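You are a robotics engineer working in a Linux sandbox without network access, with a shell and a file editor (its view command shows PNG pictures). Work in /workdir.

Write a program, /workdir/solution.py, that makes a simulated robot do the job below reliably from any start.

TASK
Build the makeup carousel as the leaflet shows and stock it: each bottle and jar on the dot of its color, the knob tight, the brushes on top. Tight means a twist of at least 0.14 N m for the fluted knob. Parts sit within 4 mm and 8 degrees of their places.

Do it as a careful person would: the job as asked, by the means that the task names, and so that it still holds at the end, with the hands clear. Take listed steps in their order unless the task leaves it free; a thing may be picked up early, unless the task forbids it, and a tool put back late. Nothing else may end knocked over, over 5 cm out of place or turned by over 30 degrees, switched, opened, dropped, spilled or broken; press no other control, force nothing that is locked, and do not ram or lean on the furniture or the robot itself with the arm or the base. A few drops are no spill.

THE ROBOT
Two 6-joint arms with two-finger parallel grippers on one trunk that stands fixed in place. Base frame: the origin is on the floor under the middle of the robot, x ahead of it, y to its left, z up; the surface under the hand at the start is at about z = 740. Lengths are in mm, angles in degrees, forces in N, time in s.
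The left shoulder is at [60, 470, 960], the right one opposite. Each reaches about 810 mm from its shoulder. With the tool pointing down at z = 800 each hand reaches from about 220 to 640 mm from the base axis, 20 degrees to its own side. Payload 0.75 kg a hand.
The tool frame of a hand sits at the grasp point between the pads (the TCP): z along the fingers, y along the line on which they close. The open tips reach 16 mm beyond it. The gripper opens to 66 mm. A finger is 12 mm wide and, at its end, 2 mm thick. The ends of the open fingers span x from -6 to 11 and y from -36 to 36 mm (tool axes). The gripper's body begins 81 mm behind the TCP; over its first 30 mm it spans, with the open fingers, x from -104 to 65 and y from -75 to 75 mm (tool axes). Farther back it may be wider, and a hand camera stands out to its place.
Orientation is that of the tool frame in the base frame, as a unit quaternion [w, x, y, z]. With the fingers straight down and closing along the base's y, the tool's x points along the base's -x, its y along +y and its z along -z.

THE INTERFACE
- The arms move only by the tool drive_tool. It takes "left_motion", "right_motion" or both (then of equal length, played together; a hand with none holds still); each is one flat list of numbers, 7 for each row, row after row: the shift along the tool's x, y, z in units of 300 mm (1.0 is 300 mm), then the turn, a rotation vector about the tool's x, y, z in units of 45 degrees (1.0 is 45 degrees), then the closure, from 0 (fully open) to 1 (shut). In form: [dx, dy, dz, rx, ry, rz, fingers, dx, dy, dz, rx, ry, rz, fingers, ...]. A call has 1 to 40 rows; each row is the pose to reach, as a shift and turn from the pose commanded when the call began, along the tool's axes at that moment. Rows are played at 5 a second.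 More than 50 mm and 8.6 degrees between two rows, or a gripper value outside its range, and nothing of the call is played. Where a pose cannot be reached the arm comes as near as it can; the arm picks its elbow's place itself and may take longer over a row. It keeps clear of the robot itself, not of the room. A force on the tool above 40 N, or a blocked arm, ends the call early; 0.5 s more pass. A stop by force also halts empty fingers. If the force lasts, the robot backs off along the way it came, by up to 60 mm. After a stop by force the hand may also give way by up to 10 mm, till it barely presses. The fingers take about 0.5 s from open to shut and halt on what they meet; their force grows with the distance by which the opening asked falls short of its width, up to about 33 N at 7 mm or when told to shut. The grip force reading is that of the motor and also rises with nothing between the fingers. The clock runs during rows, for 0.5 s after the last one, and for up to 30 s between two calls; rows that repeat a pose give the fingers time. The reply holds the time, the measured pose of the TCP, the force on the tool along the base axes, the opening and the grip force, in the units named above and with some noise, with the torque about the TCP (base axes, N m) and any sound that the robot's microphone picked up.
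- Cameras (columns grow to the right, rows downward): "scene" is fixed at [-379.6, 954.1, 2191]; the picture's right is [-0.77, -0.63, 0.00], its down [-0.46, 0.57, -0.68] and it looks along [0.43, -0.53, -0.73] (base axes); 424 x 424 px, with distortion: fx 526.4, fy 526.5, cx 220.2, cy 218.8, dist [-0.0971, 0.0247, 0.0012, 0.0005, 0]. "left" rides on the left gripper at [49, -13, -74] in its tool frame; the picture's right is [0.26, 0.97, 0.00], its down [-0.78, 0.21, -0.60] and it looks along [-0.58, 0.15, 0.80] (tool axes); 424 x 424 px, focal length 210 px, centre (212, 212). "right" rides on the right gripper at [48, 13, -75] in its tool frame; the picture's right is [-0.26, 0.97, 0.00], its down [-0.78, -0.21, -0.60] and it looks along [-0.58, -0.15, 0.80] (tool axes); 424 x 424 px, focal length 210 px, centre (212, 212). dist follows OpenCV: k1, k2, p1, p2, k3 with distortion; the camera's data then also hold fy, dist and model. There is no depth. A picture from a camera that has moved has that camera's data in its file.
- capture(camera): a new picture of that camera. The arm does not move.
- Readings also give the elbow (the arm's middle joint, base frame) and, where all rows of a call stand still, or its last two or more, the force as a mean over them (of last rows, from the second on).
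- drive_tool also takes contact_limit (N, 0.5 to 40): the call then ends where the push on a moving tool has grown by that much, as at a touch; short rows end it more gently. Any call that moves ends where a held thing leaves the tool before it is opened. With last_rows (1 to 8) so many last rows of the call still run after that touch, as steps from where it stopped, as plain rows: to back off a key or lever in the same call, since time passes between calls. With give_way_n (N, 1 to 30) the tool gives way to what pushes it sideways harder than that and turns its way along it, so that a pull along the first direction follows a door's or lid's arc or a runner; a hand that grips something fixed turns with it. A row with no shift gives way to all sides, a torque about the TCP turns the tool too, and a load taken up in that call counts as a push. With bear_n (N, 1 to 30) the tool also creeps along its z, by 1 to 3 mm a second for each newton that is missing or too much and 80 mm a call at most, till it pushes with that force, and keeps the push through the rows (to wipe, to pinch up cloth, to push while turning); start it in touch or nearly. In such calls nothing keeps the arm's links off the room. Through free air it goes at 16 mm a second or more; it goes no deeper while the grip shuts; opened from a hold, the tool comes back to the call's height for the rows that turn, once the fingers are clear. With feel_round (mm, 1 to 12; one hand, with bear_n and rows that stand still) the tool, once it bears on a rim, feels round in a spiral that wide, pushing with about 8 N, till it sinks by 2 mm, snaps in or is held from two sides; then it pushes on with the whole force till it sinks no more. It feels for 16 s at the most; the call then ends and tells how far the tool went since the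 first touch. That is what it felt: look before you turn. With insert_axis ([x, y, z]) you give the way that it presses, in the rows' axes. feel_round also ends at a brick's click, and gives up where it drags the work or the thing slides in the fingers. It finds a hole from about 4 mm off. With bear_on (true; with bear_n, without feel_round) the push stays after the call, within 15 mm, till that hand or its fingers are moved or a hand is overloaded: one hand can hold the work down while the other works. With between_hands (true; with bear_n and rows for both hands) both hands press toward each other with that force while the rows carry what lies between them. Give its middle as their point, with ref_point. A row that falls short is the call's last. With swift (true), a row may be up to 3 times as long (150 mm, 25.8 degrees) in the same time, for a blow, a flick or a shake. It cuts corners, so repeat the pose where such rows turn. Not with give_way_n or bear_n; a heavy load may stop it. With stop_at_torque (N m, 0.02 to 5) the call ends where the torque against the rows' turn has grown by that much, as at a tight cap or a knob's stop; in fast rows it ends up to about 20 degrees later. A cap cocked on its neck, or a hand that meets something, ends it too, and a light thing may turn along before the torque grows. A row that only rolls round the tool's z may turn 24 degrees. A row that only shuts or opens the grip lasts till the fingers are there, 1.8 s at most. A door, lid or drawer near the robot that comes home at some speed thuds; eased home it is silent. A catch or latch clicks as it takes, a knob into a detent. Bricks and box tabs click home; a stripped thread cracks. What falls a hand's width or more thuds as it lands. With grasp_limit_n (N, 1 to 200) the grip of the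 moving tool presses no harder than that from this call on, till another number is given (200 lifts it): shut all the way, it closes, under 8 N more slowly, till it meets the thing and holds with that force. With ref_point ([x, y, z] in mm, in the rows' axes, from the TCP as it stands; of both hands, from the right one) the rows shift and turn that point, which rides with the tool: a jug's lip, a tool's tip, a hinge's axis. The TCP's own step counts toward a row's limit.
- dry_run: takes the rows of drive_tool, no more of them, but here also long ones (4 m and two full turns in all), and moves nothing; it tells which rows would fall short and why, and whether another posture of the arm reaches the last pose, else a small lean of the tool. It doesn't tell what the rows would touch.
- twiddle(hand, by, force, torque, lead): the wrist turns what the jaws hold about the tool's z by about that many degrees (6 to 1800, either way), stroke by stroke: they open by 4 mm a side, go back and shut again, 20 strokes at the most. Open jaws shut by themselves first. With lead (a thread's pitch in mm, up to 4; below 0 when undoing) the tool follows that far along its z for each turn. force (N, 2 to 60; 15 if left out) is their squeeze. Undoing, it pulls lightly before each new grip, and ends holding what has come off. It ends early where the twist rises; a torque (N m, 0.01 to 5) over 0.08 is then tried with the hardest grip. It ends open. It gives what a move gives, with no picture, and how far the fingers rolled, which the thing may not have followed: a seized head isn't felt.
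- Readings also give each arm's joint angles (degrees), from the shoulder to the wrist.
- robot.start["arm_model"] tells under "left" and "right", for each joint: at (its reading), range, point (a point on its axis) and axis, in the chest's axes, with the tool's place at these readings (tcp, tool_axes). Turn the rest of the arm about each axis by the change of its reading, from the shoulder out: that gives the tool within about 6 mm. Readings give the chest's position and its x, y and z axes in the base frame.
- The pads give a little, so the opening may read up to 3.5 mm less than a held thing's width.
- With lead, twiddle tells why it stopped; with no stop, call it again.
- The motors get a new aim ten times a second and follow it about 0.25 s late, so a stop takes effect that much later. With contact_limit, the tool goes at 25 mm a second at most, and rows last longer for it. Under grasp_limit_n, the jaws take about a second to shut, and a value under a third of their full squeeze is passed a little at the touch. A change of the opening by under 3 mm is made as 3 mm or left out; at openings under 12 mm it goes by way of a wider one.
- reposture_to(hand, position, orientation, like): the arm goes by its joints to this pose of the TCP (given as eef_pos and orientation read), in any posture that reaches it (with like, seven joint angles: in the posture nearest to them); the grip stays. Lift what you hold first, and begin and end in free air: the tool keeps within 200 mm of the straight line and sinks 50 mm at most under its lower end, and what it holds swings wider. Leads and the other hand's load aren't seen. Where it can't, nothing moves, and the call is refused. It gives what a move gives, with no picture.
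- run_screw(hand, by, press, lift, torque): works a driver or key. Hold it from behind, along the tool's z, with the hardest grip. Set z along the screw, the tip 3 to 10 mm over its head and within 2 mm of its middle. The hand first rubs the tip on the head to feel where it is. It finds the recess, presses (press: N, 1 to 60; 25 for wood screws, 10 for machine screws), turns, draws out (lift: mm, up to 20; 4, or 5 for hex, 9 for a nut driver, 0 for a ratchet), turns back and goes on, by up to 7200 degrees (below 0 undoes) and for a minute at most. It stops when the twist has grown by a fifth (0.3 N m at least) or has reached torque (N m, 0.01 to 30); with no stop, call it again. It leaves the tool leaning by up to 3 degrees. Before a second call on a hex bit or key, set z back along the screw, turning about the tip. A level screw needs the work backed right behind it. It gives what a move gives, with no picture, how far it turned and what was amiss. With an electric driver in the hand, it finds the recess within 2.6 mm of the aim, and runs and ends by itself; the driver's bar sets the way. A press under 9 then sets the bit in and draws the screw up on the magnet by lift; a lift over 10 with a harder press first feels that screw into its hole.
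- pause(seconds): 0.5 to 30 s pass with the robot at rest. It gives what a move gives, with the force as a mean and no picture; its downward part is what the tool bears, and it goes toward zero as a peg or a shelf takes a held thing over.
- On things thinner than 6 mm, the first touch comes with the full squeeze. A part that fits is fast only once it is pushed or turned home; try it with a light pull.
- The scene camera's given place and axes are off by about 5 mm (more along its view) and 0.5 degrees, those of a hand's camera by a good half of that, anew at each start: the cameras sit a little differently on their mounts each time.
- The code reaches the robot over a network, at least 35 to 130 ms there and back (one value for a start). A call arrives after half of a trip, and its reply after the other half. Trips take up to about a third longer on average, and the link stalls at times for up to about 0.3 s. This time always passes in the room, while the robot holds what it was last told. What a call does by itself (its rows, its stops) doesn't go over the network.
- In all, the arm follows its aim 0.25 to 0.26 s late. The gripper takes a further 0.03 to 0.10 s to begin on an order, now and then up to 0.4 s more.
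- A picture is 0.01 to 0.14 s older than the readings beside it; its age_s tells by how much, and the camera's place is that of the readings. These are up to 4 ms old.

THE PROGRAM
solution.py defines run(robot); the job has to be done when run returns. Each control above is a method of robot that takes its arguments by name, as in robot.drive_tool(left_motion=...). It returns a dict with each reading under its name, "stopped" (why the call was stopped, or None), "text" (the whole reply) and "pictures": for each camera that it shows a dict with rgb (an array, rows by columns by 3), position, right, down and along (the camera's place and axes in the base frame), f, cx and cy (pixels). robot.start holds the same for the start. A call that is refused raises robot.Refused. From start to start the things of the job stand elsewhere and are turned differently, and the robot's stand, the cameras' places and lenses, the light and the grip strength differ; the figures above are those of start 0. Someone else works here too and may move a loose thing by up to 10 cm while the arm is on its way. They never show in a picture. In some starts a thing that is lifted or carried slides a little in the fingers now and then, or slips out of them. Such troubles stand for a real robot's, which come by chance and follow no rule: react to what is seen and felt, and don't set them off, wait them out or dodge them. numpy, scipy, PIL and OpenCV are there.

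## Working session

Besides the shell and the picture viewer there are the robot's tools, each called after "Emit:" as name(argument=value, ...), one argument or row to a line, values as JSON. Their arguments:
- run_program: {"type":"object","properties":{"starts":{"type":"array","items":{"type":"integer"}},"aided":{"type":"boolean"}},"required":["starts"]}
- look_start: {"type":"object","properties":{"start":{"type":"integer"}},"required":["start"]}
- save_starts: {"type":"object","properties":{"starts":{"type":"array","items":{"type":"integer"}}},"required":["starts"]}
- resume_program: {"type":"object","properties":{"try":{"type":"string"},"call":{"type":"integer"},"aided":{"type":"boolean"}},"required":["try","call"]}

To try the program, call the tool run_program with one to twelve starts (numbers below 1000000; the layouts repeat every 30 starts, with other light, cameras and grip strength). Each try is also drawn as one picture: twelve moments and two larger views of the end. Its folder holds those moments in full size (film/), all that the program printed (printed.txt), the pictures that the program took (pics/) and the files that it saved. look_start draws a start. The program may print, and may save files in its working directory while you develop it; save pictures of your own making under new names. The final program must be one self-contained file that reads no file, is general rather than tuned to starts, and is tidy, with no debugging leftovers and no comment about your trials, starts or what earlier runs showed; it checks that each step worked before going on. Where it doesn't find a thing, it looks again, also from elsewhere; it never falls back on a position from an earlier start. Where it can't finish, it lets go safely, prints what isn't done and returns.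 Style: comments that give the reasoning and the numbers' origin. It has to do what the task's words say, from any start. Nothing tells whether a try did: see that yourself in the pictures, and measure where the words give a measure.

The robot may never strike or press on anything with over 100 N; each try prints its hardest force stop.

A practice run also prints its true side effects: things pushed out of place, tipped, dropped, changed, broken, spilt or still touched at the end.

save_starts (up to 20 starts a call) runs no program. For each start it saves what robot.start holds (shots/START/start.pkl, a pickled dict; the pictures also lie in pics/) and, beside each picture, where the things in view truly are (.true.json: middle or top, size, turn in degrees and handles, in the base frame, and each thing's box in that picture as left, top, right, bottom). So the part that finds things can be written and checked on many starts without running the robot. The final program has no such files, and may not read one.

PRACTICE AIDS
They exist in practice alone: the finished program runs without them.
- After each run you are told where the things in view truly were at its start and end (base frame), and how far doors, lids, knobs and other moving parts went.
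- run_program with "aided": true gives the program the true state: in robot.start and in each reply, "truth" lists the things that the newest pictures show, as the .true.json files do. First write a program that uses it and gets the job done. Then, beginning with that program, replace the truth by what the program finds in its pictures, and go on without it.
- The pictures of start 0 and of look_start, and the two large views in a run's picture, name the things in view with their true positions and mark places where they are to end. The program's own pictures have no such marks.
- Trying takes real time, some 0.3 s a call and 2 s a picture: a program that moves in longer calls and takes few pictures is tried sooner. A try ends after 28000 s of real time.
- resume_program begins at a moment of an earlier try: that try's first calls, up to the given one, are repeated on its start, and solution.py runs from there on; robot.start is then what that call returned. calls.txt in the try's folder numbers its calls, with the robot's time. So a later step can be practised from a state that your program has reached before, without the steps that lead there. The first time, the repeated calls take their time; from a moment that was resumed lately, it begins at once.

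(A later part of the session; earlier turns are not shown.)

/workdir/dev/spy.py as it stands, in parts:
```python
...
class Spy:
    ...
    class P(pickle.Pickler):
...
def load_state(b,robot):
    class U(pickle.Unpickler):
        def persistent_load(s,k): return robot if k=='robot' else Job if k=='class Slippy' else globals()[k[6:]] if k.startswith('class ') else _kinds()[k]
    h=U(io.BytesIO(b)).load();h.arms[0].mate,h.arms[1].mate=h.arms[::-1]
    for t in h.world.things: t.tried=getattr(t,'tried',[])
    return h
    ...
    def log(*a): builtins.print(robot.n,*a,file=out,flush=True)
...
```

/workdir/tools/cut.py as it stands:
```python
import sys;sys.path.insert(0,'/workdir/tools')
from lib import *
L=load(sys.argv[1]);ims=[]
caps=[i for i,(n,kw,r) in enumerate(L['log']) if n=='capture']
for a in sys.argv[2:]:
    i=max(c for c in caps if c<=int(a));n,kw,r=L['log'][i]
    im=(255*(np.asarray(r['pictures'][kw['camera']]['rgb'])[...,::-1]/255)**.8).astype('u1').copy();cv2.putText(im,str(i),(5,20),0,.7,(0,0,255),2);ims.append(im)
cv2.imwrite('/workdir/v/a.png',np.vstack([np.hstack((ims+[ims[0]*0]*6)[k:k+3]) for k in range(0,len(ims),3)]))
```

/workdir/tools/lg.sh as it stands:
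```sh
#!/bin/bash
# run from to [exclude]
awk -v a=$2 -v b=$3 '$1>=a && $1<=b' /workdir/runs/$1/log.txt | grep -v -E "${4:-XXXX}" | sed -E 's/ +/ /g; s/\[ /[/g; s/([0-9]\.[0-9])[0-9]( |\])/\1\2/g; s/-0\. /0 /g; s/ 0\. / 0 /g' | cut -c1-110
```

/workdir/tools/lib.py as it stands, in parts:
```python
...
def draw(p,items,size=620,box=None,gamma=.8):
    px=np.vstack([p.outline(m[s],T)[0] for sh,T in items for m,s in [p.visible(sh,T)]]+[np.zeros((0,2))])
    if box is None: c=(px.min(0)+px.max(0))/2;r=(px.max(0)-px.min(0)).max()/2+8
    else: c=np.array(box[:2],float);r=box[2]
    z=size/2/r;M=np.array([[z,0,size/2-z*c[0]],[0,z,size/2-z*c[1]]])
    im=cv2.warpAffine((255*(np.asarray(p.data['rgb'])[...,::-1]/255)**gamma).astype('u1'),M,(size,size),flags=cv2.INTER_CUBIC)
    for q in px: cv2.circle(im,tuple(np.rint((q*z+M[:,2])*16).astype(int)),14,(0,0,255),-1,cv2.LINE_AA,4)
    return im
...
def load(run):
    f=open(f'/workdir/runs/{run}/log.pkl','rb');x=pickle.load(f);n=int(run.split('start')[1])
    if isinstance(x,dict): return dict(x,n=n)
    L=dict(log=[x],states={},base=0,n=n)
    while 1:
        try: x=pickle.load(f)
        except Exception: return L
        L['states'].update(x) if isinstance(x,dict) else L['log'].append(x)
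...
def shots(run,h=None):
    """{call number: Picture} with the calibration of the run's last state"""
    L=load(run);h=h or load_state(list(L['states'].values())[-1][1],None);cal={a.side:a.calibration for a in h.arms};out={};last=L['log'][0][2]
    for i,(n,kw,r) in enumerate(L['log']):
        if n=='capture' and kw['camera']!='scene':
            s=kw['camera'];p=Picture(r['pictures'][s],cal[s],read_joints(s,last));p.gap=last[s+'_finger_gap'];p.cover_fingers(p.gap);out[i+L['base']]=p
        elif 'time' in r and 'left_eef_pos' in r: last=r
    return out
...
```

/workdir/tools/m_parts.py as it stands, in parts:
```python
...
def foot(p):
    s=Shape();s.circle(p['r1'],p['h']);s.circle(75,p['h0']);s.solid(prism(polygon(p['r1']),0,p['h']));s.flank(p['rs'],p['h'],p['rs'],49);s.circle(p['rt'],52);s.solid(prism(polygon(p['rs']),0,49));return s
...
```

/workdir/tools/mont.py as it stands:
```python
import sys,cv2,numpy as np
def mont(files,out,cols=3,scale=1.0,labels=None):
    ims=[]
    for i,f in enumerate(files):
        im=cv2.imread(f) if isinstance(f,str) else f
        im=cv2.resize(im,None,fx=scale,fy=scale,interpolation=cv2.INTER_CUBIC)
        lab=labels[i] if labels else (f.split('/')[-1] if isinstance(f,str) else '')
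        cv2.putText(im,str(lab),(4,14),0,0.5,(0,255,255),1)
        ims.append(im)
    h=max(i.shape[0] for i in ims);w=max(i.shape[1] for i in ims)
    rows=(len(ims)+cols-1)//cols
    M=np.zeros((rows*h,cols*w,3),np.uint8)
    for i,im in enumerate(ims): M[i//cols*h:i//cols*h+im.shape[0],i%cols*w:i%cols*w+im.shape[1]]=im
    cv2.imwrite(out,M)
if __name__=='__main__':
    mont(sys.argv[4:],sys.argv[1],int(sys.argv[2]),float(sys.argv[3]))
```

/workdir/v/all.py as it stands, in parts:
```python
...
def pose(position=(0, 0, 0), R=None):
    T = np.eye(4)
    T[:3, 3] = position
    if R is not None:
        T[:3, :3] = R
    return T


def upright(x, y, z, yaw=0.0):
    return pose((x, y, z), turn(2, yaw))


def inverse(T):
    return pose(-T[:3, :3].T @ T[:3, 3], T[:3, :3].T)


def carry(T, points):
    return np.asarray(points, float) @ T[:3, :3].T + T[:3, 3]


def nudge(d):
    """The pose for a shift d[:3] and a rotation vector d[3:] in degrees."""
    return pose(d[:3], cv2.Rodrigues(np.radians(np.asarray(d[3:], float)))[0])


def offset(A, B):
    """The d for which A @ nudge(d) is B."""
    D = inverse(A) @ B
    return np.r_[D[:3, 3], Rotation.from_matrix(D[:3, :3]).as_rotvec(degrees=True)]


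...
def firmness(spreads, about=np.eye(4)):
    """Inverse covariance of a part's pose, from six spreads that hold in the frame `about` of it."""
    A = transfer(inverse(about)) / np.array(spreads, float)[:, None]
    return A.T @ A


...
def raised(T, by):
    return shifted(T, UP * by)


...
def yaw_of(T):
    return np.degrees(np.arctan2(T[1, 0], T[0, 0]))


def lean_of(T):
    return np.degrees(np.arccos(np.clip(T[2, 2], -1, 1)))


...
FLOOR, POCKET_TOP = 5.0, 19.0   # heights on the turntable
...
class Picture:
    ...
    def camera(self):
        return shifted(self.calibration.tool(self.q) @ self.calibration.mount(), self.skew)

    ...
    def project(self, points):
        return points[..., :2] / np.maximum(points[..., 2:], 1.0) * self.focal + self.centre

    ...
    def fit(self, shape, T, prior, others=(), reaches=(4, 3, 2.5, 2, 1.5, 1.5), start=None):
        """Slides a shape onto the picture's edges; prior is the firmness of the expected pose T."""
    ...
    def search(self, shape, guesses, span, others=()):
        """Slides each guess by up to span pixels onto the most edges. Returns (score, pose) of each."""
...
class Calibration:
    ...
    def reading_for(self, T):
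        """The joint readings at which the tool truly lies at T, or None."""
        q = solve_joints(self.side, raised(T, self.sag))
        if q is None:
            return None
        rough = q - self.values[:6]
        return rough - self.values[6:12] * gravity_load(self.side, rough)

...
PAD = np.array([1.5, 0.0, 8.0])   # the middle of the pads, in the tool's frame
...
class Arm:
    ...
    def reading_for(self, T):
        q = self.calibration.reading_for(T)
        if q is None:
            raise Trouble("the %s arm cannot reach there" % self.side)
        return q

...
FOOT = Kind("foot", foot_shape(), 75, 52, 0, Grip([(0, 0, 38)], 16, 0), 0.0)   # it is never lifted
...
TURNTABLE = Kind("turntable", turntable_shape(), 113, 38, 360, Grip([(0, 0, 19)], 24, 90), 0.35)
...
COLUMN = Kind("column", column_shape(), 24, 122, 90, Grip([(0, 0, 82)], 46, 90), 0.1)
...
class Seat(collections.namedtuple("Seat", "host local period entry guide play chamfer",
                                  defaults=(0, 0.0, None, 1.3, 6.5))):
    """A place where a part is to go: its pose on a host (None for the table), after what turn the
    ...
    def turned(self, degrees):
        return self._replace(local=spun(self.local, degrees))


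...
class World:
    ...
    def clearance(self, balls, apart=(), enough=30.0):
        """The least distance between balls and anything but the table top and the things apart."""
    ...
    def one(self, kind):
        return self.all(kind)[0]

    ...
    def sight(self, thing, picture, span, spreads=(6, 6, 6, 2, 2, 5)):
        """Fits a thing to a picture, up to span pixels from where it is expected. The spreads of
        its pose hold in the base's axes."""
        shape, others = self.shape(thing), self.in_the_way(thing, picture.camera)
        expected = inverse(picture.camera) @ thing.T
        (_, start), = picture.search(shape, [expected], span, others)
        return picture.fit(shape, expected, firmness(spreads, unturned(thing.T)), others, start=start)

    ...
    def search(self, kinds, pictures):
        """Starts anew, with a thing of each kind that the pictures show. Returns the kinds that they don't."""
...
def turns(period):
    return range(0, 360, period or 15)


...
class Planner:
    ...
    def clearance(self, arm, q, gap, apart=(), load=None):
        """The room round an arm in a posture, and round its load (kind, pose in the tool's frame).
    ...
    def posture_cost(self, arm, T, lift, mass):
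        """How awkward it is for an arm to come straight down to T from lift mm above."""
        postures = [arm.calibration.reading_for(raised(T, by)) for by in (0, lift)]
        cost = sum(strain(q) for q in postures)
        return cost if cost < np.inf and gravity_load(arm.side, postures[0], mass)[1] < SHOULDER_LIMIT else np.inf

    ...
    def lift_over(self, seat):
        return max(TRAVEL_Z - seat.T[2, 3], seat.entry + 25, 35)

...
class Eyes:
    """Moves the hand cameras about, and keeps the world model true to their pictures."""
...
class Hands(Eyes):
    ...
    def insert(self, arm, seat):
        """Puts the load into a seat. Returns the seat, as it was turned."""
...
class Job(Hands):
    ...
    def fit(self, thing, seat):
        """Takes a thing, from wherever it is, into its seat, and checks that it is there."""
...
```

```bash
cd /workdir; grep -E "SAY|TEST" runs/040_start72/log.txt | cut -c1-110 | tail -n +25 | head -30; cat > v/h5.py <<'E'
import sys;sys.path.insert(0,'/workdir/tools')
from lib import *
L=load('040_start75');h=load_state(L['states']['trouble9'][1],None);foot=h.world.one(FOOT);arm=h.arms[1];P=h.planner
print(foot.spot,arm.held.spot,offset(np.eye(4),inverse(arm.held.local)),arm.held.T[:3,3],lean_of(arm.held.T),180-lean_of(arm.T))
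seat=Seat(foot,upright(0,0,14),0,37,foot,2.6)
for by in turns(0):
    T=seat.turned(by).T@inverse(arm.held.local);c=P.posture_cost(arm,T,P.lift_over(seat),arm.mass)
    print(by,round(c,1),c<np.inf and [round(P.clearance(arm,arm.reading_for(raised(T,b)),65,[arm.held,*h.arms]),1) for b in (3,18,35)])
E
python3 v/h5.py
```

```text
978 TEST drop brush 35 0
983 SAY Try 1 with the brush: the brush slipped out of the fingers.
1004 SAY Try 5 with the column: there was no way to move the column.
1195 SAY Try 1 with the divider: the right arm cannot reach there.
1196 SAY Try 2 with the divider: the divider cannot be set down the way it lies in the fingers.
1197 SAY Try 3 with the divider: the divider cannot be set down the way it lies in the fingers.
1198 SAY Try 4 with the divider: the divider cannot be set down the way it lies in the fingers.
1199 SAY Try 5 with the divider: the divider cannot be set down the way it lies in the fingers.
1200 SAY Try 6 with the divider: the divider cannot be set down the way it lies in the fingers.
1201 SAY Try 7 with the divider: the divider cannot be set down the way it lies in the fingers.
1202 SAY Giving up: the divider would not go into its place.
[308.77  14.7 ] [ 569.95 -161.06] [ -1.78  -1.06  17.42 -45.07 164.24   3.94] [ 569.95 -161.06  740.  ] 0.733681237693257 9.2725677120699
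0 0.0 [np.float64(2.3), np.float64(17.3), np.float64(25.3)]
15 0.0 [np.float64(2.3), np.float64(17.3), np.float64(25.4)]
30 0.0 [np.float64(2.3), np.float64(17.3), np.float64(25.4)]
45 0.0 [np.float64(2.3), np.float64(17.3), np.float64(25.4)]
60 0.0 [np.float64(2.3), np.float64(17.3), np.float64(25.4)]
75 0.0 [np.float64(2.3), np.float64(17.3), np.float64(25.4)]
90 0.0 [np.float64(2.3), np.float64(17.3), np.float64(25.4)]
105 0.0 [np.float64(2.3), np.float64(17.3), np.float64(25.4)]
120 0.0 [np.float64(2.3), np.float64(17.3), np.float64(25.4)]
135 0.0 [np.float64(2.3), np.float64(17.3), np.float64(25.4)]
150 0.2 [np.float64(2.3), np.float64(17.3), np.float64(25.4)]
165 0.5 [np.float64(2.3), np.float64(17.3), np.float64(25.4)]
180 1.7 [np.float64(2.3), np.float64(17.3), np.float64(25.4)]
195 inf False
210 inf False
225 inf False
240 2.3 [np.float64(2.3), np.float64(17.3), np.float64(25.4)]
255 0.8 [np.float64(2.3), np.float64(17.3), np.float64(25.4)]
270 0.2 [np.float64(2.3), np.float64(17.3), np.float64(25.4)]
285 0.1 [np.float64(2.3), np.float64(17.3), np.float64(25.3)]
300 0.0 [np.float64(2.3), np.float64(17.3), np.float64(25.3)]
315 0.0 [np.float64(2.3), np.float64(17.3), np.float64(25.3)]
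330 0.0 [np.float64(2.3), np.float64(17.3), np.float64(25.3)]
345 0.0 [np.float64(2.3), np.float64(17.3), np.float64(25.3)]
```

```bash
cd /workdir; tools/lg.sh 040_start72 1160 1203; cat > v/h6.py <<'E'
import sys;sys.path.insert(0,'/workdir/tools')
from lib import *
L=load('040_start72');h=load_state(L['states']['trouble23'][1],None);tt=h.world.one(TURNTABLE);arm=h.arms[1];P=h.planner
print(tt.spot,yaw_of(tt.T),arm.held.T[:3,3],lean_of(arm.held.T),180-lean_of(arm.T),offset(np.eye(4),inverse(arm.held.local)),arm.q)
for yaw in range(0,360,90):
    seat=Seat(tt,upright(0,0,0,yaw)@upright(60.5,0,FLOOR),360,100,tt,chamfer=3.5);T=seat.T@inverse(arm.held.local)
    print(yaw,seat.T[:3,3],[arm.calibration.reading_for(raised(T,b)) for b in (0,125)],P.posture_cost(arm,T,P.lift_over(seat),arm.mass))
E
python3 v/h6.py; cat src/e_kin.py | sed -n 20,87p
```

```text
1160 held left [0.2 0 0.3 0 -3.4 0 ] 0.8 0.5
1160 rocked [0.4 -0.0 0.0 0.1 -0.7 -0.0] 0.7 0.4
1160 lie [-2.5 0.1 104.4 1.2 4.5 0.1] 0.7 [-1.4, -4.8, 18.8]
1162 held left [-0.1 0 -1.1 0 -1.8 0 ] 0.7 0.5
1162 spot turntable [-0.0 -0.0 0.0 -0.0] 0.7 0.38
1167 held left [0.2 0 0.7 0 -1.0 0 ] 0.8 0.5
1167 rocked [0.3 -0.2 0.1 0.1 -0.6 0.2 ] 0.8 0.38
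1167 lie [-2.6 0.8 103.7 0.6 2.0 -0.1 ] 0.7 [-5.2, -11.2, 16.5]
1169 held left [-0.2 0 -1.7 0 -2.7 0 ] 0.6 0.5
1169 slid? [-0.0 0 -1.8 0 -2.9 0 ] 0.7 0.5
1169 spot turntable [-0.1 -0.3 0.0 0.0] 0.8 0.33
1174 held left [0.4 0 0.2 0 -3.4 0 ] 0.8 0.5
1174 rocked [0.3 -0.0 -0.0 0.4 -0.5 0.1 ] 0.8 0.39
1174 lie [-4.1 0.4 104.7 0.6 4.8 -0.0] 0.7 [-6.8, -12.7, 17.2]
1176 held left [0.1 0 -1.4 0 -2.6 0 ] 0.7 0.5
1176 spot turntable [-0.0 0.1 0.0 0.1 ] 0.7 0.38
1181 held left [0.3 0 0.2 0 -7.5 0 ] 0.8 0.5
1181 rocked [0.2 -0.2 -0.0 0.4 -0.5 0.0] 0.8 0.39
1181 lie [-4.1 1.1 105.0 0.5 8.0 0.1 ] 0.7 [-4.7, -8.9, 18.6]
1183 held left [0.5 0 -1.6 0 -4.8 0 ] 0.7 0.5
1183 spot turntable [-0.0 -0.3 0.0 0.0] 0.8 0.34
1188 held left [0.3 0 0.4 0 -5.8 0 ] 0.8 0.5
1188 rocked [0.2 -0.0 -0.0 0.4 -0.5 0.0] 0.8 0.4
1188 lie [-4.5 1.2 104.8 0.7 6.4 0.0] 0.7 [-7.7, -15.5, 17.2]
1190 held left [0.7 0 -2.1 0 -5.5 0 ] 0.7 0.5
1190 slid? [1.0 0 -2.2 0 -5.8 0 ] 0.7 0.5
1190 spot turntable [0. 0.0 0.0 0.1] 0.8 0.43
1195 held left [0.7 0 0.0 0 -9.1 0 ] 0.8 0.5
1195 rocked [0.3 -0.1 0.0 0.4 -0.5 0.0] 0.8 0.39
1195 lie [-5.5 0.3 106.1 0.6 9.5 0.0] 0.6 [-8.3, -16.2, 13.0]
1195 SAY Try 1 with the divider: the right arm cannot reach there.
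1196 MARK trouble23 3043 583 254
1196 SAY Try 2 with the divider: the divider cannot be set down the way it lies in the fingers.
1197 MARK trouble24 3044 583 254
1197 SAY Try 3 with the divider: the divider cannot be set down the way it lies in the fingers.
1198 MARK trouble25 3044 583 254
1198 SAY Try 4 with the divider: the divider cannot be set down the way it lies in the fingers.
1199 MARK trouble26 3045 583 254
1199 SAY Try 5 with the divider: the divider cannot be set down the way it lies in the fingers.
1200 MARK trouble27 3046 583 254
1200 SAY Try 6 with the divider: the divider cannot be set down the way it lies in the fingers.
1201 MARK trouble28 3047 583 254
1201 SAY Try 7 with the divider: the divider cannot be set down the way it lies in the fingers.
1202 MARK trouble29 3048 583 254
1202 SAY Giving up: the divider would not go into its place.
1203 lowered 120 [-22.0 -0.1 128.0 0.1 0.8 -0.0] [5.9, 10.6, 14.6]
[314.49 -15.77] 163.52888125972098 [300.35 -67.35 870.2 ] 9.157599353062103 24.966263040384774 [ -30.6     0.8    79.92 -171.26    1.23  -52.53] [ 63.43  50.32  34.41  -9.4  117.09 -10.98]
0 [256.47   1.38 771.  ] [array([53.85, 48.08, 61.71, 28.52, 82.96, 64.65]), array([53.85, 42.24, 48.26, 29.21, 99.41, 74.77])] 0.18316703529380085
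90 [297.33 -73.79 771.  ] [array([ 64.11,  68.28,  21.96, -10.95, 120.66, -10.79]), None] inf
180 [372.5  -32.93 771.  ] [array([ 71.3 ,  40.24,  76.7 , -40.84,  62.9 , -74.36]), array([ 71.3 ,  32.18,  66.01, -37.47,  78.08, -85.88])] 0.00019757208655132608
270 [331.64  42.24 771.  ] [array([ 59.73,  29.27,  97.1 ,  21.29,  20.  , 147.43]), array([ 59.73,  18.79,  87.75,  10.89,  38.84, 159.53])] 1.666970587312056
    shoulder = SHOULDER[side]
    elbow = shoulder + upper @ UPPER_ARM
    wrist = elbow + fore[:, 2] * FOREARM
    return (pose(wrist + R[:, 2] * HAND, R), np.array([shoulder, shoulder, elbow, wrist, wrist, wrist]),
            np.array([UP, waist[:, 1], waist[:, 1], fore[:, 2], rolled[:, 1], R[:, 2]]))


def jacobian(side, q):
    """Shift and turn of the tool, in its own axes, for a degree of each joint."""
    T, points, axes = chain(side, q)
    R = T[:3, :3]
    return np.hstack([np.radians(np.cross(axes, T[:3, 3] - points)) @ R, axes @ R]).T


def solve_joints(side, T):
    """Joint angles (elbow up, wrist bent forward) for a tool pose, or None beyond the reach."""
    wrist = T[:3, 3] - T[:3, 2] * HAND - SHOULDER[side]
    upper = norm(UPPER_ARM)
    cosine = (wrist @ wrist - upper ** 2 - FOREARM ** 2) / (2 * upper * FOREARM)
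    if abs(cosine) > 1:
        return None
    bend = np.arccos(cosine)
    rise = np.arctan2(norm(wrist[:2]), wrist[2]) - np.arctan2(FOREARM * np.sin(bend), upper + FOREARM * cosine)
    q = [heading(wrist), np.degrees(rise) - CRANK, np.degrees(bend) + CRANK]
    M = (turn(2, q[0]) @ turn(1, q[1] + q[2])).T @ T[:3, :3]
    return np.array(q + [heading(M[:2, 2]), lean_of(M), heading((-M[2, 0], M[2, 1]))])


def strain(q):
    """How awkward a posture is: 0 well inside the joints' ranges, infinite outside them."""
    if q is None:
        return np.inf
    # The limits keep some degrees for corrections, and keep off the straight elbow and wrist.
    room = np.minimum(q - (-100, -95, 27, -100, 8, -160), (130, 69.2, 165, 100, 120, 160) - q)
    return np.inf if room.min() < 0 else float((np.clip(1 - room / (10, 11, 30, 60, 30, 30), 0, 1) ** 2).sum())


def read_joints(side, reply):
    """Joint angles from a reply: those given to 0.1 degrees, sharpened by the tool's pose."""
    s = MIRROR[side]
    q = np.array(reply[side + "_joint angles"])[[0, 1, 3, 4, 5, 6]] * (s, 1, 1, s, 1, s)
    w, x, y, z = reply[side + "_orientation"]
    T = pose(reply[side + "_eef_pos"], Rotation.from_quat([x, y, z, w]).as_matrix())
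    weight = 1 / np.array([0.1, 0.1, 0.1, 0.06, 0.06, 0.06])
    A = np.vstack([jacobian(side, q) * weight[:, None], np.eye(6) / 0.04])
    b = np.r_[offset(chain(side, q)[0], T) * weight, np.zeros(6)]
    return q + np.linalg.lstsq(A, b, rcond=None)[0]


def gravity_load(side, q, mass=0.0):
    """Rough torque (N m) of the links' weight, and of a held mass (kg), on each joint."""
    T, points, axes = chain(side, q)
    weights = [(1, 0.8, 0.35 * points[1] + 0.65 * points[2]), (2, 0.75, (points[2] + points[3]) / 2),
               (5, 0.8, carry(T, (-10, 0, -110))), (5, mass, T[:3, 3])]
    torque = np.zeros(6)
    for last, kilos, centre in weights:
        arm = centre - points[:last + 1]
        torque[:last + 1] += kilos * 9.81e-3 * (arm[:, 0] * axes[:last + 1, 1] - arm[:, 1] * axes[:last + 1, 0])
    return torque


def camera_mount(side):
    """A hand camera's nominal pose in the tool's frame."""
    s = MIRROR[side]
    along, right = unit((-0.5765, -0.1526 * s, 0.8027)), unit((-0.2555 * s, 0.9668, 0))
    right = unit(right - along * (right @ along))
    return pose((48.22, 12.78 * s, -74.5), np.stack([right, np.cross(along, right), along], 1))
```

```bash
cd /workdir; tools/lg.sh 040_start72 1005 1159 "spot|held" | tail -50; python3 tools/cut.py 040_start72 1139 1146 1153 1160 1195 1196
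```

```text
1005 MARK trouble22 2493 494 250
1061 plan column left 0.1 10
1069 grip 45.5 [-0.4 -0.0 0.3 0.2 -0.0 0.3]
1078 rocked [-1.0 0.0 -0.0 0.2 -0.8 -0.1] 0.7 0.23
1078 lie [-0.9 0.3 23.8 0.2 -0.7 0.0] 0.9 [2.4, -3.2, 3.7]
1079 lowered 14 [0.7 0.6 14.7 0.2 -0.0 -0.2] [0.3, -0.6, 3.0]
1080 lowered 5 [0.2 0.0 5.0 0.0 0.0 -0.2 ] [1.7, -2.2, 2.4]
1081 lowered -2 [0.5 -0.4 -0.0 -0.2 0.2 -0.0] [4.4, -6.7, 9.8]
1083 rocked [-1.2 0.0 0.0 0.2 -0.9 -0.3] 0.7 0.2
1083 lie [-0.9 -0.4 0.0 0.0 -0.6 0.1] 1.0 [-4.0, 7.6, -1.7]
1086 after [-0.2 0.2 0.4 -0.4 0.4 0.0] 0.8 0.36
1086 MARK column1 2707 567 254
1086 plan divider right 2.9 20
1099 grip 3.0 [0.2 -0.4 0.9 0.6 -0.0 -0.0]
1106 post [-1.1 -0.8 0.3] 0.8 0.3
1113 rocked [0.2 0.0 -0.0 0.4 -0.4 -0.1] 0.8 0.36
1113 lie [-3.2 1.4 104.4 0.9 1.5 0.1 ] 0.7 [0.3, 0.7, 16.2]
1120 rocked [0.2 0.1 0.0 0.3 -0.4 0 ] 0.8 0.41
1120 lie [-1.4 0.1 104.8 0.5 1.7 0.1 ] 0.6 [-3.2, -5.3, 14.6]
1127 rocked [0.3 -0.2 0.0 0.4 -0.5 0 ] 0.8 0.39
1127 lie [-2.6 1.2 104.5 0.8 2.5 -0.0] 0.7 [0.6, 0.4, 16.2]
1132 rocked [0.4 -0.1 0.0 0.4 -0.5 0 ] 0.8 0.39
1132 lie [-3.0 1. 104.6 0.5 2.5 -0.0] 0.7 [0.8, 1.1, 17.4]
1139 rocked [0.4 -0.1 0.0 0.4 -0.6 0.0] 0.8 0.38
1139 lie [-1.3 -0.1 104.4 0.6 1.7 -0.3] 0.7 [-0.2, -1.1, 20.8]
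1146 rocked [0.2 -0.1 0.0 0.4 -0.5 0.0] 0.8 0.39
1146 lie [-1.3 0.6 103.9 0.4 1.6 -0.4] 0.7 [0.1, -0.2, 21.6]
1153 rocked [0.3 -0.1 -0.0 0.4 -0.5 -0.0] 0.8 0.38
1153 lie [-1.8 0.0 104.4 0.8 1.9 -0.3] 0.7 [1.1, 0.3, 22.2]
```

View /workdir/v/a.png

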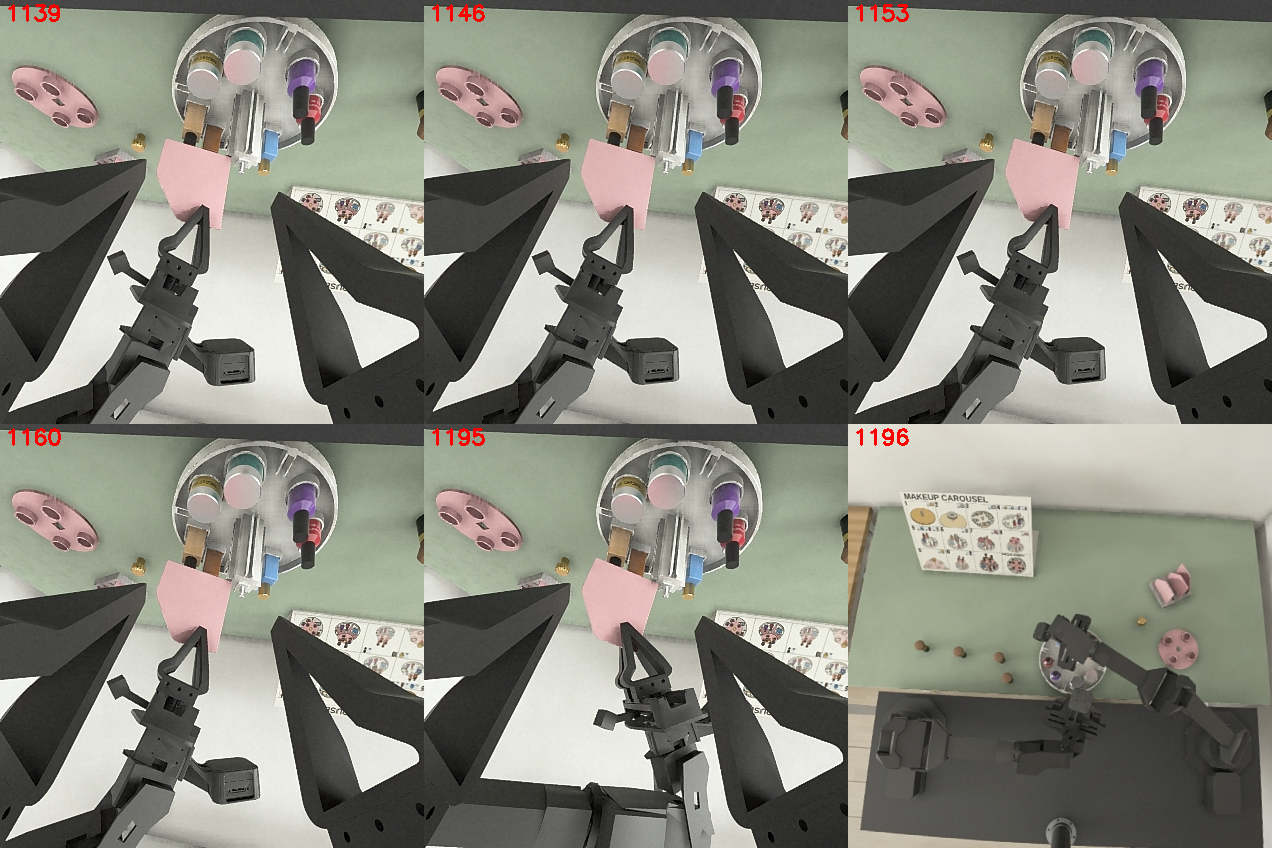

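```bash
cd /workdir; cat > v/h7.py <<'E'
import glob,re,os,numpy as np
def vec(l): return [float(x) for x in re.search(r'\[([^\]]*)\]',l).group(1).split()]
tot=[]
for d in sorted(glob.glob('/workdir/runs/03[4-9]_start*')+glob.glob('/workdir/runs/04*_start*')):
    if not os.path.exists(d+'/log.txt') or '037' in d: continue
    cur=None;out=[]
    for l in open(d+'/log.txt'):
        w=l.split()
        if len(w)<2: continue
        if w[1]=='plan': cur=[] if w[2]=='divider' else None;info=' '.join(w[3:])
        elif cur is not None and w[1]=='lie': cur.append(vec(l))
        elif cur is not None and w[1] in('lowered','SAY') and cur:
            tot.append(len(cur))
            if len(cur)>2: print(d[14:],info,' '.join('(%.1f %.1f %.0f)'%tuple(c[:3]) for c in cur[:8]))
            cur=None
print(np.bincount(tot))
E
python3 v/h7.py
```

```text
034_start15 right 1.7 20 (-2.7 0.9 101) (-2.0 4.0 100) (1.1 -1.6 100) (2.6 -1.3 100) (2.5 1.4 100) (-0.7 -1.1 100) (5.4 1.4 100) (1.8 -0.2 100)
034_start22 right 0.7 0 (7.5 -0.2 90) (-6.6 3.2 89) (4.2 1.3 88)
040_start72 right 2.9 20 (-3.3 1.5 104) (-1.5 0.1 105) (-2.6 1.3 105) (-3.0 1.0 105) (-1.4 -0.2 104) (-1.3 0.7 104) (-1.8 0.0 104) (-2.5 0.1 104)
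[  0 110  15   1   0   0   0   0   0   0   0   0   1   1]
```

```bash
cd /workdir; tools/lg.sh 040_start72 1099 1122; cat > v/h8.py <<'E'
import sys;sys.path.insert(0,'/workdir/tools')
from lib import *
Eyes.log=lambda s,*a:None
run='040_start72';L=load(run);h=load_state(L['states']['trouble23'][1],None);S=shots(run,h);tt=h.world.one(TURNTABLE);col=h.world.one(COLUMN)
print([(i,S[i].calibration.side) for i in S if 1100<i<1122]);ims=[]
for i in [i for i in S if 1100<i<1121][:6]:
    p=S[i];T=inverse(p.camera)@tt.T;c=p.project(carry(T,(0,0,105)))
    f=h.world.sight(tt,p,4,(3,3,1.5,.2,.2,.5));print(i,offset(tt.T,p.camera@f.T),f.match)
    ims.append(draw(p,[(COLUMN.shape,f.T@col.local)],520,(*c,50)))
cv2.imwrite('v/a.png',np.vstack([np.hstack(ims[:3]),np.hstack((ims+ims)[3:6])]))
E
python3 v/h8.py
```

```text
1099 grip 3.0 [0.2 -0.4 0.9 0.6 -0.0 -0.0]
1106 spot turntable [-0.5 -0.9 -0.1 0.0] 0.8 0.3
1106 spot turntable [0.4 0.6 0.0 -0.4] 0.7 0.31
1106 post [-1.1 -0.8 0.3] 0.8 0.3
1106 held left [0.6 0 -2.6 0 0.2 0 ] 0.9 0.5
1106 held right [0. 0.6 -0.0 -1.2 0 -0.0] 0.6 0.26
1107 held left [-0.1 0 -1.3 0 -0.4 0 ] 0.8 0.5
1107 spot turntable [0.3 0.3 0.0 0.4] 0.8 0.45
1113 held left [-0.0 0 0.0 0 0.4 0 ] 0.8 0.5
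1113 rocked [0.2 0.0 -0.0 0.4 -0.4 -0.1] 0.8 0.36
1113 lie [-3.2 1.4 104.4 0.9 1.5 0.1 ] 0.7 [0.3, 0.7, 16.2]
1115 held left [-0.1 0 -0.6 0 -0.3 0 ] 0.7 0.5
1115 spot turntable [-0.0 -0.1 -0.0 -0.0] 0.8 0.38
1120 held left [-0.1 0 -0.1 0 -0.1 0 ] 0.8 0.5
1120 rocked [0.2 0.1 0.0 0.3 -0.4 0 ] 0.8 0.41
1120 lie [-1.4 0.1 104.8 0.5 1.7 0.1 ] 0.6 [-3.2, -5.3, 14.6]
1122 held left [0.0 0 0.1 0 -0.0 0 ] 0.8 0.5
1122 spot turntable [0.1 0.3 0.0 0.0] 0.7 0.42
[(1105, 'left'), (1106, 'right'), (1107, 'left'), (1113, 'left'), (1115, 'left'), (1120, 'left')]
1105 [-0.22 -0.48 -0.3   0.29 -0.33 -0.5 ] 0.8334875115633672
1106 [-0.12 -0.01  0.31  0.11  0.4  -0.9 ] 0.7554824561403509
1107 [-0.22 -0.44 -0.24  0.29 -0.33 -0.52] 0.8312159709618875
1113 [-0.46 -0.68 -0.37  0.36 -0.31 -0.55] 0.8303571428571429
1115 [-0.34 -0.61 -0.34  0.31 -0.29 -0.55] 0.8209817131857555
1120 [-0.42 -0.64 -0.13  0.29 -0.3  -0.56] 0.836329233680227
```

View /workdir/v/a.png

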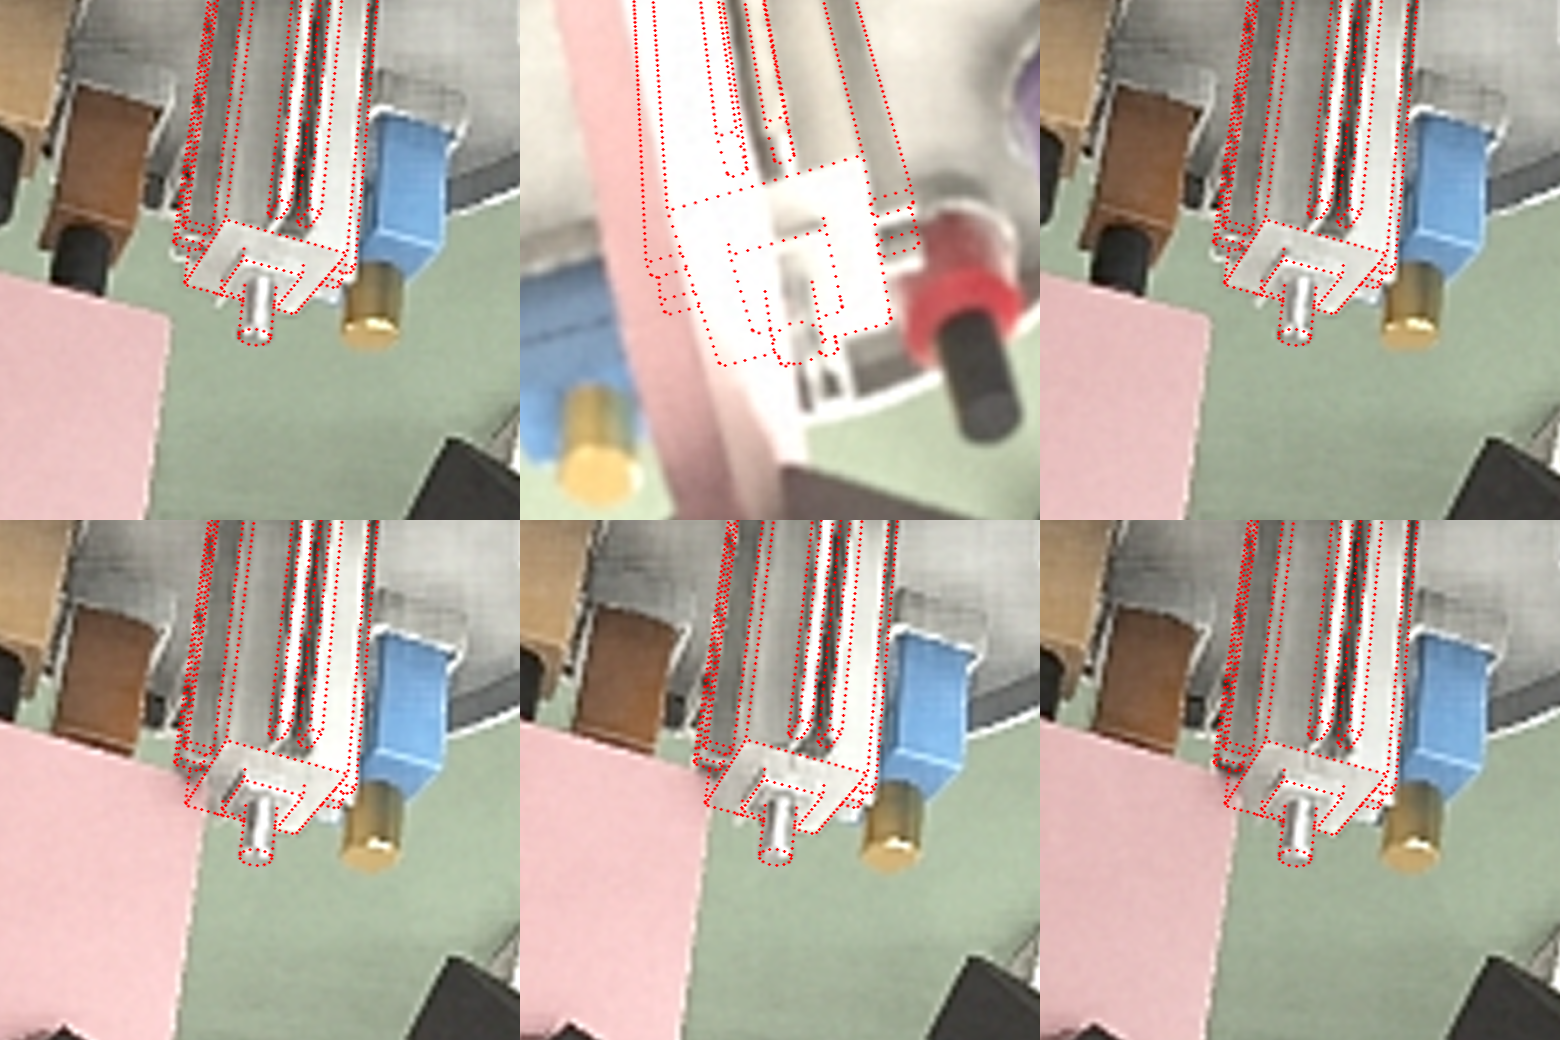

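```bash
cd /workdir; tools/lg.sh 040_start72 164 212;  tools/lg.sh 040_start72 340 405; python3 - <<'E'
import sys;sys.path.insert(0,'/workdir/tools')
from lib import *
L=load('040_start72')
for k in list(L['states'])[:18]:
    h=load_state(L['states'][k][1],None);t=h.world.one(TURNTABLE);print(k,L['states'][k][0],np.round(t.T[:3,3]),round(yaw_of(t.T)),type(t.parent).__name__)
E
```

```text
164 MARK trouble3 506 83 250
167 spot column [-0.6 -0.9 -1.7 -0.0] 0.6 0.36
169 spot column [2.4 3.6 -1.1 -0.0] 0.5 0.4
169 spot column [-4.6 -6.9 -0.1 0 ] 0.5 0.41
172 spot column [-4.0 -5.9 -7.2 -0.0] 0.5 0.4
172 spot column [-0.0 1.4 -9.0 -0.0] 0.6 0.46
172 stow turntable left 0.0 [460. 620.] 0
174 spot turntable [-1.0 -0.1 -0.6 -0.0] 0.9 0.82
176 spot turntable [0.7 0.2 -0.2 0.0] 0.9 0.55
181 grip 23.7 [-1.4 0.1 0.4 0.3 -0.7 0.0]
181 TEST drop turntable 31 0
187 SAY Try 1 with the turntable: the turntable slipped out of the fingers.
188 MARK trouble4 646 156 250
193 spot turntable [-10.5 0.8 -0.5 0.0] 0.9 0.93
193 stow turntable left 0.0 [460. 620.] 0
195 spot turntable [0.8 -0.0 -0.6 -0.0] 0.9 0.82
197 spot turntable [0.2 0.1 -0.4 -0.0] 0.9 0.56
202 grip 23.7 [0.8 -0.0 0.7 0.3 0.0 -0.2]
205 held left [0.2 -0.3 0.1 -0.4 0.1 0.4] 0.9 0.28
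207 lowered -2 [0.8 -0.2 -0.3 -0.0 -0.3 -0.1] [-0.4, -1.0, 6.3]
210 SAY Try 4 with the column: there was no way to move the column.
211 MARK trouble5 684 156 250
340 held right [0.0 -0.0 -0.4 0.1 -1.5 0.0] 0.9 0.52
340 lie [1.8 1.9 0.6 1.7 -1.1 -0.0] 0.0 [-5.1, -9.8, 1.1]
343 spot foot [1.0 -0.2 0.3 0.1] 0.8 0.73
343 after [0.8 0.6 -0.5 0.0 -0.5 0.0] 0.8 0.64
343 MARK glide ring1 1079 267 250
343 plan turntable left 0.3 0
349 spot foot [-0.8 0.3 0.0 0 ] 0.7 0.94
352 spot turntable [-0.7 0.0 -0.6 -0.0] 0.9 0.81
354 spot turntable [0.4 0.1 -0.3 0.0] 0.9 0.56
362 grip 23.7 [-0.1 -1.1 0.8 0.1 -0.4 0.0]
367 held left [0.3 0.1 0.3 -0.0 0.0 0.3 ] 0.3 0.28
367 slid? [-3.2 -1.2 -3.8 0.3 -4.9 0.6] 0.4 0.3
367 slid? [-3.2 -1.2 -3.8 0.3 -4.9 0.6] 0.4 0.3
367 spot foot [0. 0 0. 0.] 0.0 0.0
367 SAY Try 1 with the turntable: the turntable does not lie in the fingers as it should.
368 MARK trouble10 1171 286 250
373 held left [-0.0 -0.5 0.4 0.2 0.0 0.1] 0.4 0.28
373 slid? [-1.8 -0.2 3.0 -0.0 -9.4 0.0] 0.9 0.32
375 lowered -2 [-1.8 -0.9 -0.6 -0.1 0.3 0.1] [-4.5, -1.4, 8.3]
381 spot turntable [-0.8 0.0 -0.5 0.1] 0.9 0.91
381 plan turntable left 0.3 0
384 spot foot [1.1 -0.5 0.0 0 ] 0.7 0.94
387 spot turntable [0.2 -0.2 -0.8 0.0] 0.9 0.81
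389 spot turntable [0.2 0.0 -0.5 -0.0] 0.9 0.56
397 grip 23.7 [-1.0 -0.0 -0.0 0.5 -0.5 -0.0]
402 held left [-0.5 0.2 0.1 -0.0 -0.4 0.1] 0.3 0.29
402 slid? [-1.8 -1.1 -4.8 0.8 -8.2 0.8] 0.4 0.3
402 slid? [-1.8 -1.1 -4.8 0.8 -8.2 0.8] 0.4 0.3
402 spot foot [0 0 0 -0.] 0.0 0.0
402 SAY Try 2 with the turntable: the turntable does not lie in the fingers as it should.
403 MARK trouble11 1298 309 250
survey1 49 [472. 311. 740.] -92 NoneType
trouble1 106 [472. 311. 740.] -92 NoneType
trouble2 138 [461. 619. 740.] 0 NoneType
trouble3 164 [449. 622. 740.] 0 NoneType
trouble4 188 [460. 622. 767.] 0 Arm
trouble5 211 [461. 620. 740.] 0 NoneType
trouble6 235 [463. 618. 740.] 0 NoneType
trouble7 260 [460. 620. 740.] 0 NoneType
trouble8 288 [460. 620. 740.] 0 NoneType
trouble9 289 [460. 620. 740.] 0 NoneType
foot1 310 [460. 620. 740.] 0 NoneType
glide ring1 343 [460. 620. 740.] 0 NoneType
trouble10 368 [325. -16. 834.] 66 Arm
trouble11 403 [326. -15. 835.] 66 Arm
trouble12 440 [325. -19. 832.] 66 Arm
trouble13 481 [326. -21. 806.] -115 Arm
turntable1 536 [313. -15. 766.] 156 Thing
yellow jar1 579 [316. -15. 766.] 155 Thing
```

```bash
cd /workdir; tools/lg.sh 040_start72 404 536 "spot|MARK"; cat > v/h9.py <<'E'
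import sys;sys.path.insert(0,'/workdir/tools')
from lib import *
Eyes.log=lambda s,*a:print(*a)
run='040_start72';L=load(run);ims=[]
for key,i in (('trouble10',367),('trouble11',402),('trouble12',439)):
    h=load_state(L['states'][key][1],None);S=shots(run,h);tt=h.world.one(TURNTABLE);p=S[i];arm=h.arms[0]
    ims.append(draw(p,[(tt.kind.shape,inverse(p.camera)@tt.T)],520,(212,212,212)))
    print(L['log'][i-1][2]['left_grip_force'])
    about=inverse(tt.local)@pose(PAD)
    for sw in range(-20,21,2):
        f=p.fit(tt.kind.shape,inverse(p.camera)@tt.T@about@nudge((0,0,0,0,sw,0))@inverse(about),firmness((2,.4,2,1,3,1.5),about),(),(8,6,4,3,2,1.5,1.5))
        if f.match>.5: print(i,sw,offset(tt.T@about,p.camera@f.T@about),f.match)
cv2.imwrite('v/a.png',np.hstack(ims))
E
python3 v/h9.py
```

```text
408 held left [-0.8 -0.9 0.1 -0.2 0.1 0.0] 0.4 0.28
408 slid? [-2.4 -0.2 1.6 0.0 -10.2 0.0] 0.9 0.32
411 held left [-0.0 0 0.0 0 0.5 0 ] 0.9 0.31
413 lowered -2 [-0.7 -0.5 -0.5 0.0 0.2 -0.2] [-1.4, -0.2, 5.7]
419 plan turntable left 0.3 0
434 grip 23.7 [-0.9 -0.8 0.1 0.5 0.0 -0.2]
439 held left [0.8 0.0 -0.0 0.3 0.0 0.1 ] 0.3 0.28
439 slid? [1.6 -0.4 -6.4 -0.4 -12.8 -0.0] 0.4 0.28
439 slid? [1.6 -0.4 -6.4 -0.4 -12.8 -0.0] 0.4 0.28
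439 SAY Try 3 with the turntable: the turntable does not lie in the fingers as it should.
445 held left [-1.3 -0.6 0.0 0.0 -0.4 0.0] 0.4 0.28
445 slid? [-2.9 -0.2 2.2 0.0 -9.8 0.0] 0.9 0.32
448 held left [-0.0 -0.0 0.0 -0.0 0.5 0.0] 0.9 0.32
450 lowered -2 [1.2 0.1 -0.1 0.2 -0.3 0.0] [-7.3, -2.6, 2.7]
456 plan turntable left 0.4 10
471 grip 23.7 [0.2 0.7 0.2 0.2 -0.1 0.2]
477 held left [0.0 -0.3 0.3 0.0 0.9 0.0] 0.3 0.25
477 slid? [-0.8 -0.2 1.6 -0.1 21.8 0.0] 0.9 0.25
480 SAY Try 4 with the turntable: the left hand has come down on something.
486 held left [-0.0 -0.1 0.3 0.0 -0.3 -0.2] 0.3 0.25
486 slid? [0.2 0.0 0.6 0.0 7.1 -0.1] 0.8 0.21
488 lowered -2 [1.4 -2.3 -0.9 -0.0 0.0 0.0] [-10.7, -0.4, 8.7]
495 plan turntable left 0.4 10
512 grip 23.7 [-0.2 -0.4 -0.1 -0.3 0.8 -0.1]
517 held left [0.1 -0.3 0.0 -0.3 0.5 -0.3] 0.2 0.25
517 slid? [-0.5 -0.2 1.6 -0.2 21.5 0.0] 0.9 0.25
521 held left [-0.0 0.0 0.1 -0.3 0.0 -0.0] 0.2 0.26
521 slid? [0.3 0.2 0.1 -0.2 23.3 -0.8] 0.6 0.25
524 held left [-0.1 -0.4 -0.3 0.3 -0.3 -0.0] 0.7 0.24
527 held left [0.0 -0.1 -0.1 0.1 -0.0 0.0] 0.8 0.24
527 lie [-1.9 1.7 19.6 0.6 0.4 -0.3] 0.0 [-4.7, 5.2, 1.5]
529 held left [0.0 -0.0 -0.1 0.0 0 0.0] 0.8 0.24
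529 lie [-1.7 1.1 16.0 0.2 0.4 -0.3] 0.0 [-2.2, 0.2, 3.2]
530 lowered 6 [-1.8 1.3 9.4 0.3 0.2 0.0] [0.2, -1.2, 1.1]
531 lowered -1 [-1.5 1.5 0.6 0.3 -0.1 0.5] [-2.0, 1.9, 1.6]
533 held left [0.0 -0.0 -0.1 0.0 0.0 0.0] 0.8 0.24
533 lie [-1.5 1.4 0.7 0.3 -0.3 0.5] 0.0 [-6.6, 5.2, -0.7]
536 after [-1.9 1.1 0.3 0.3 -0.2 0.5] 0.9 0.46
21.0
20.8
20.7
```

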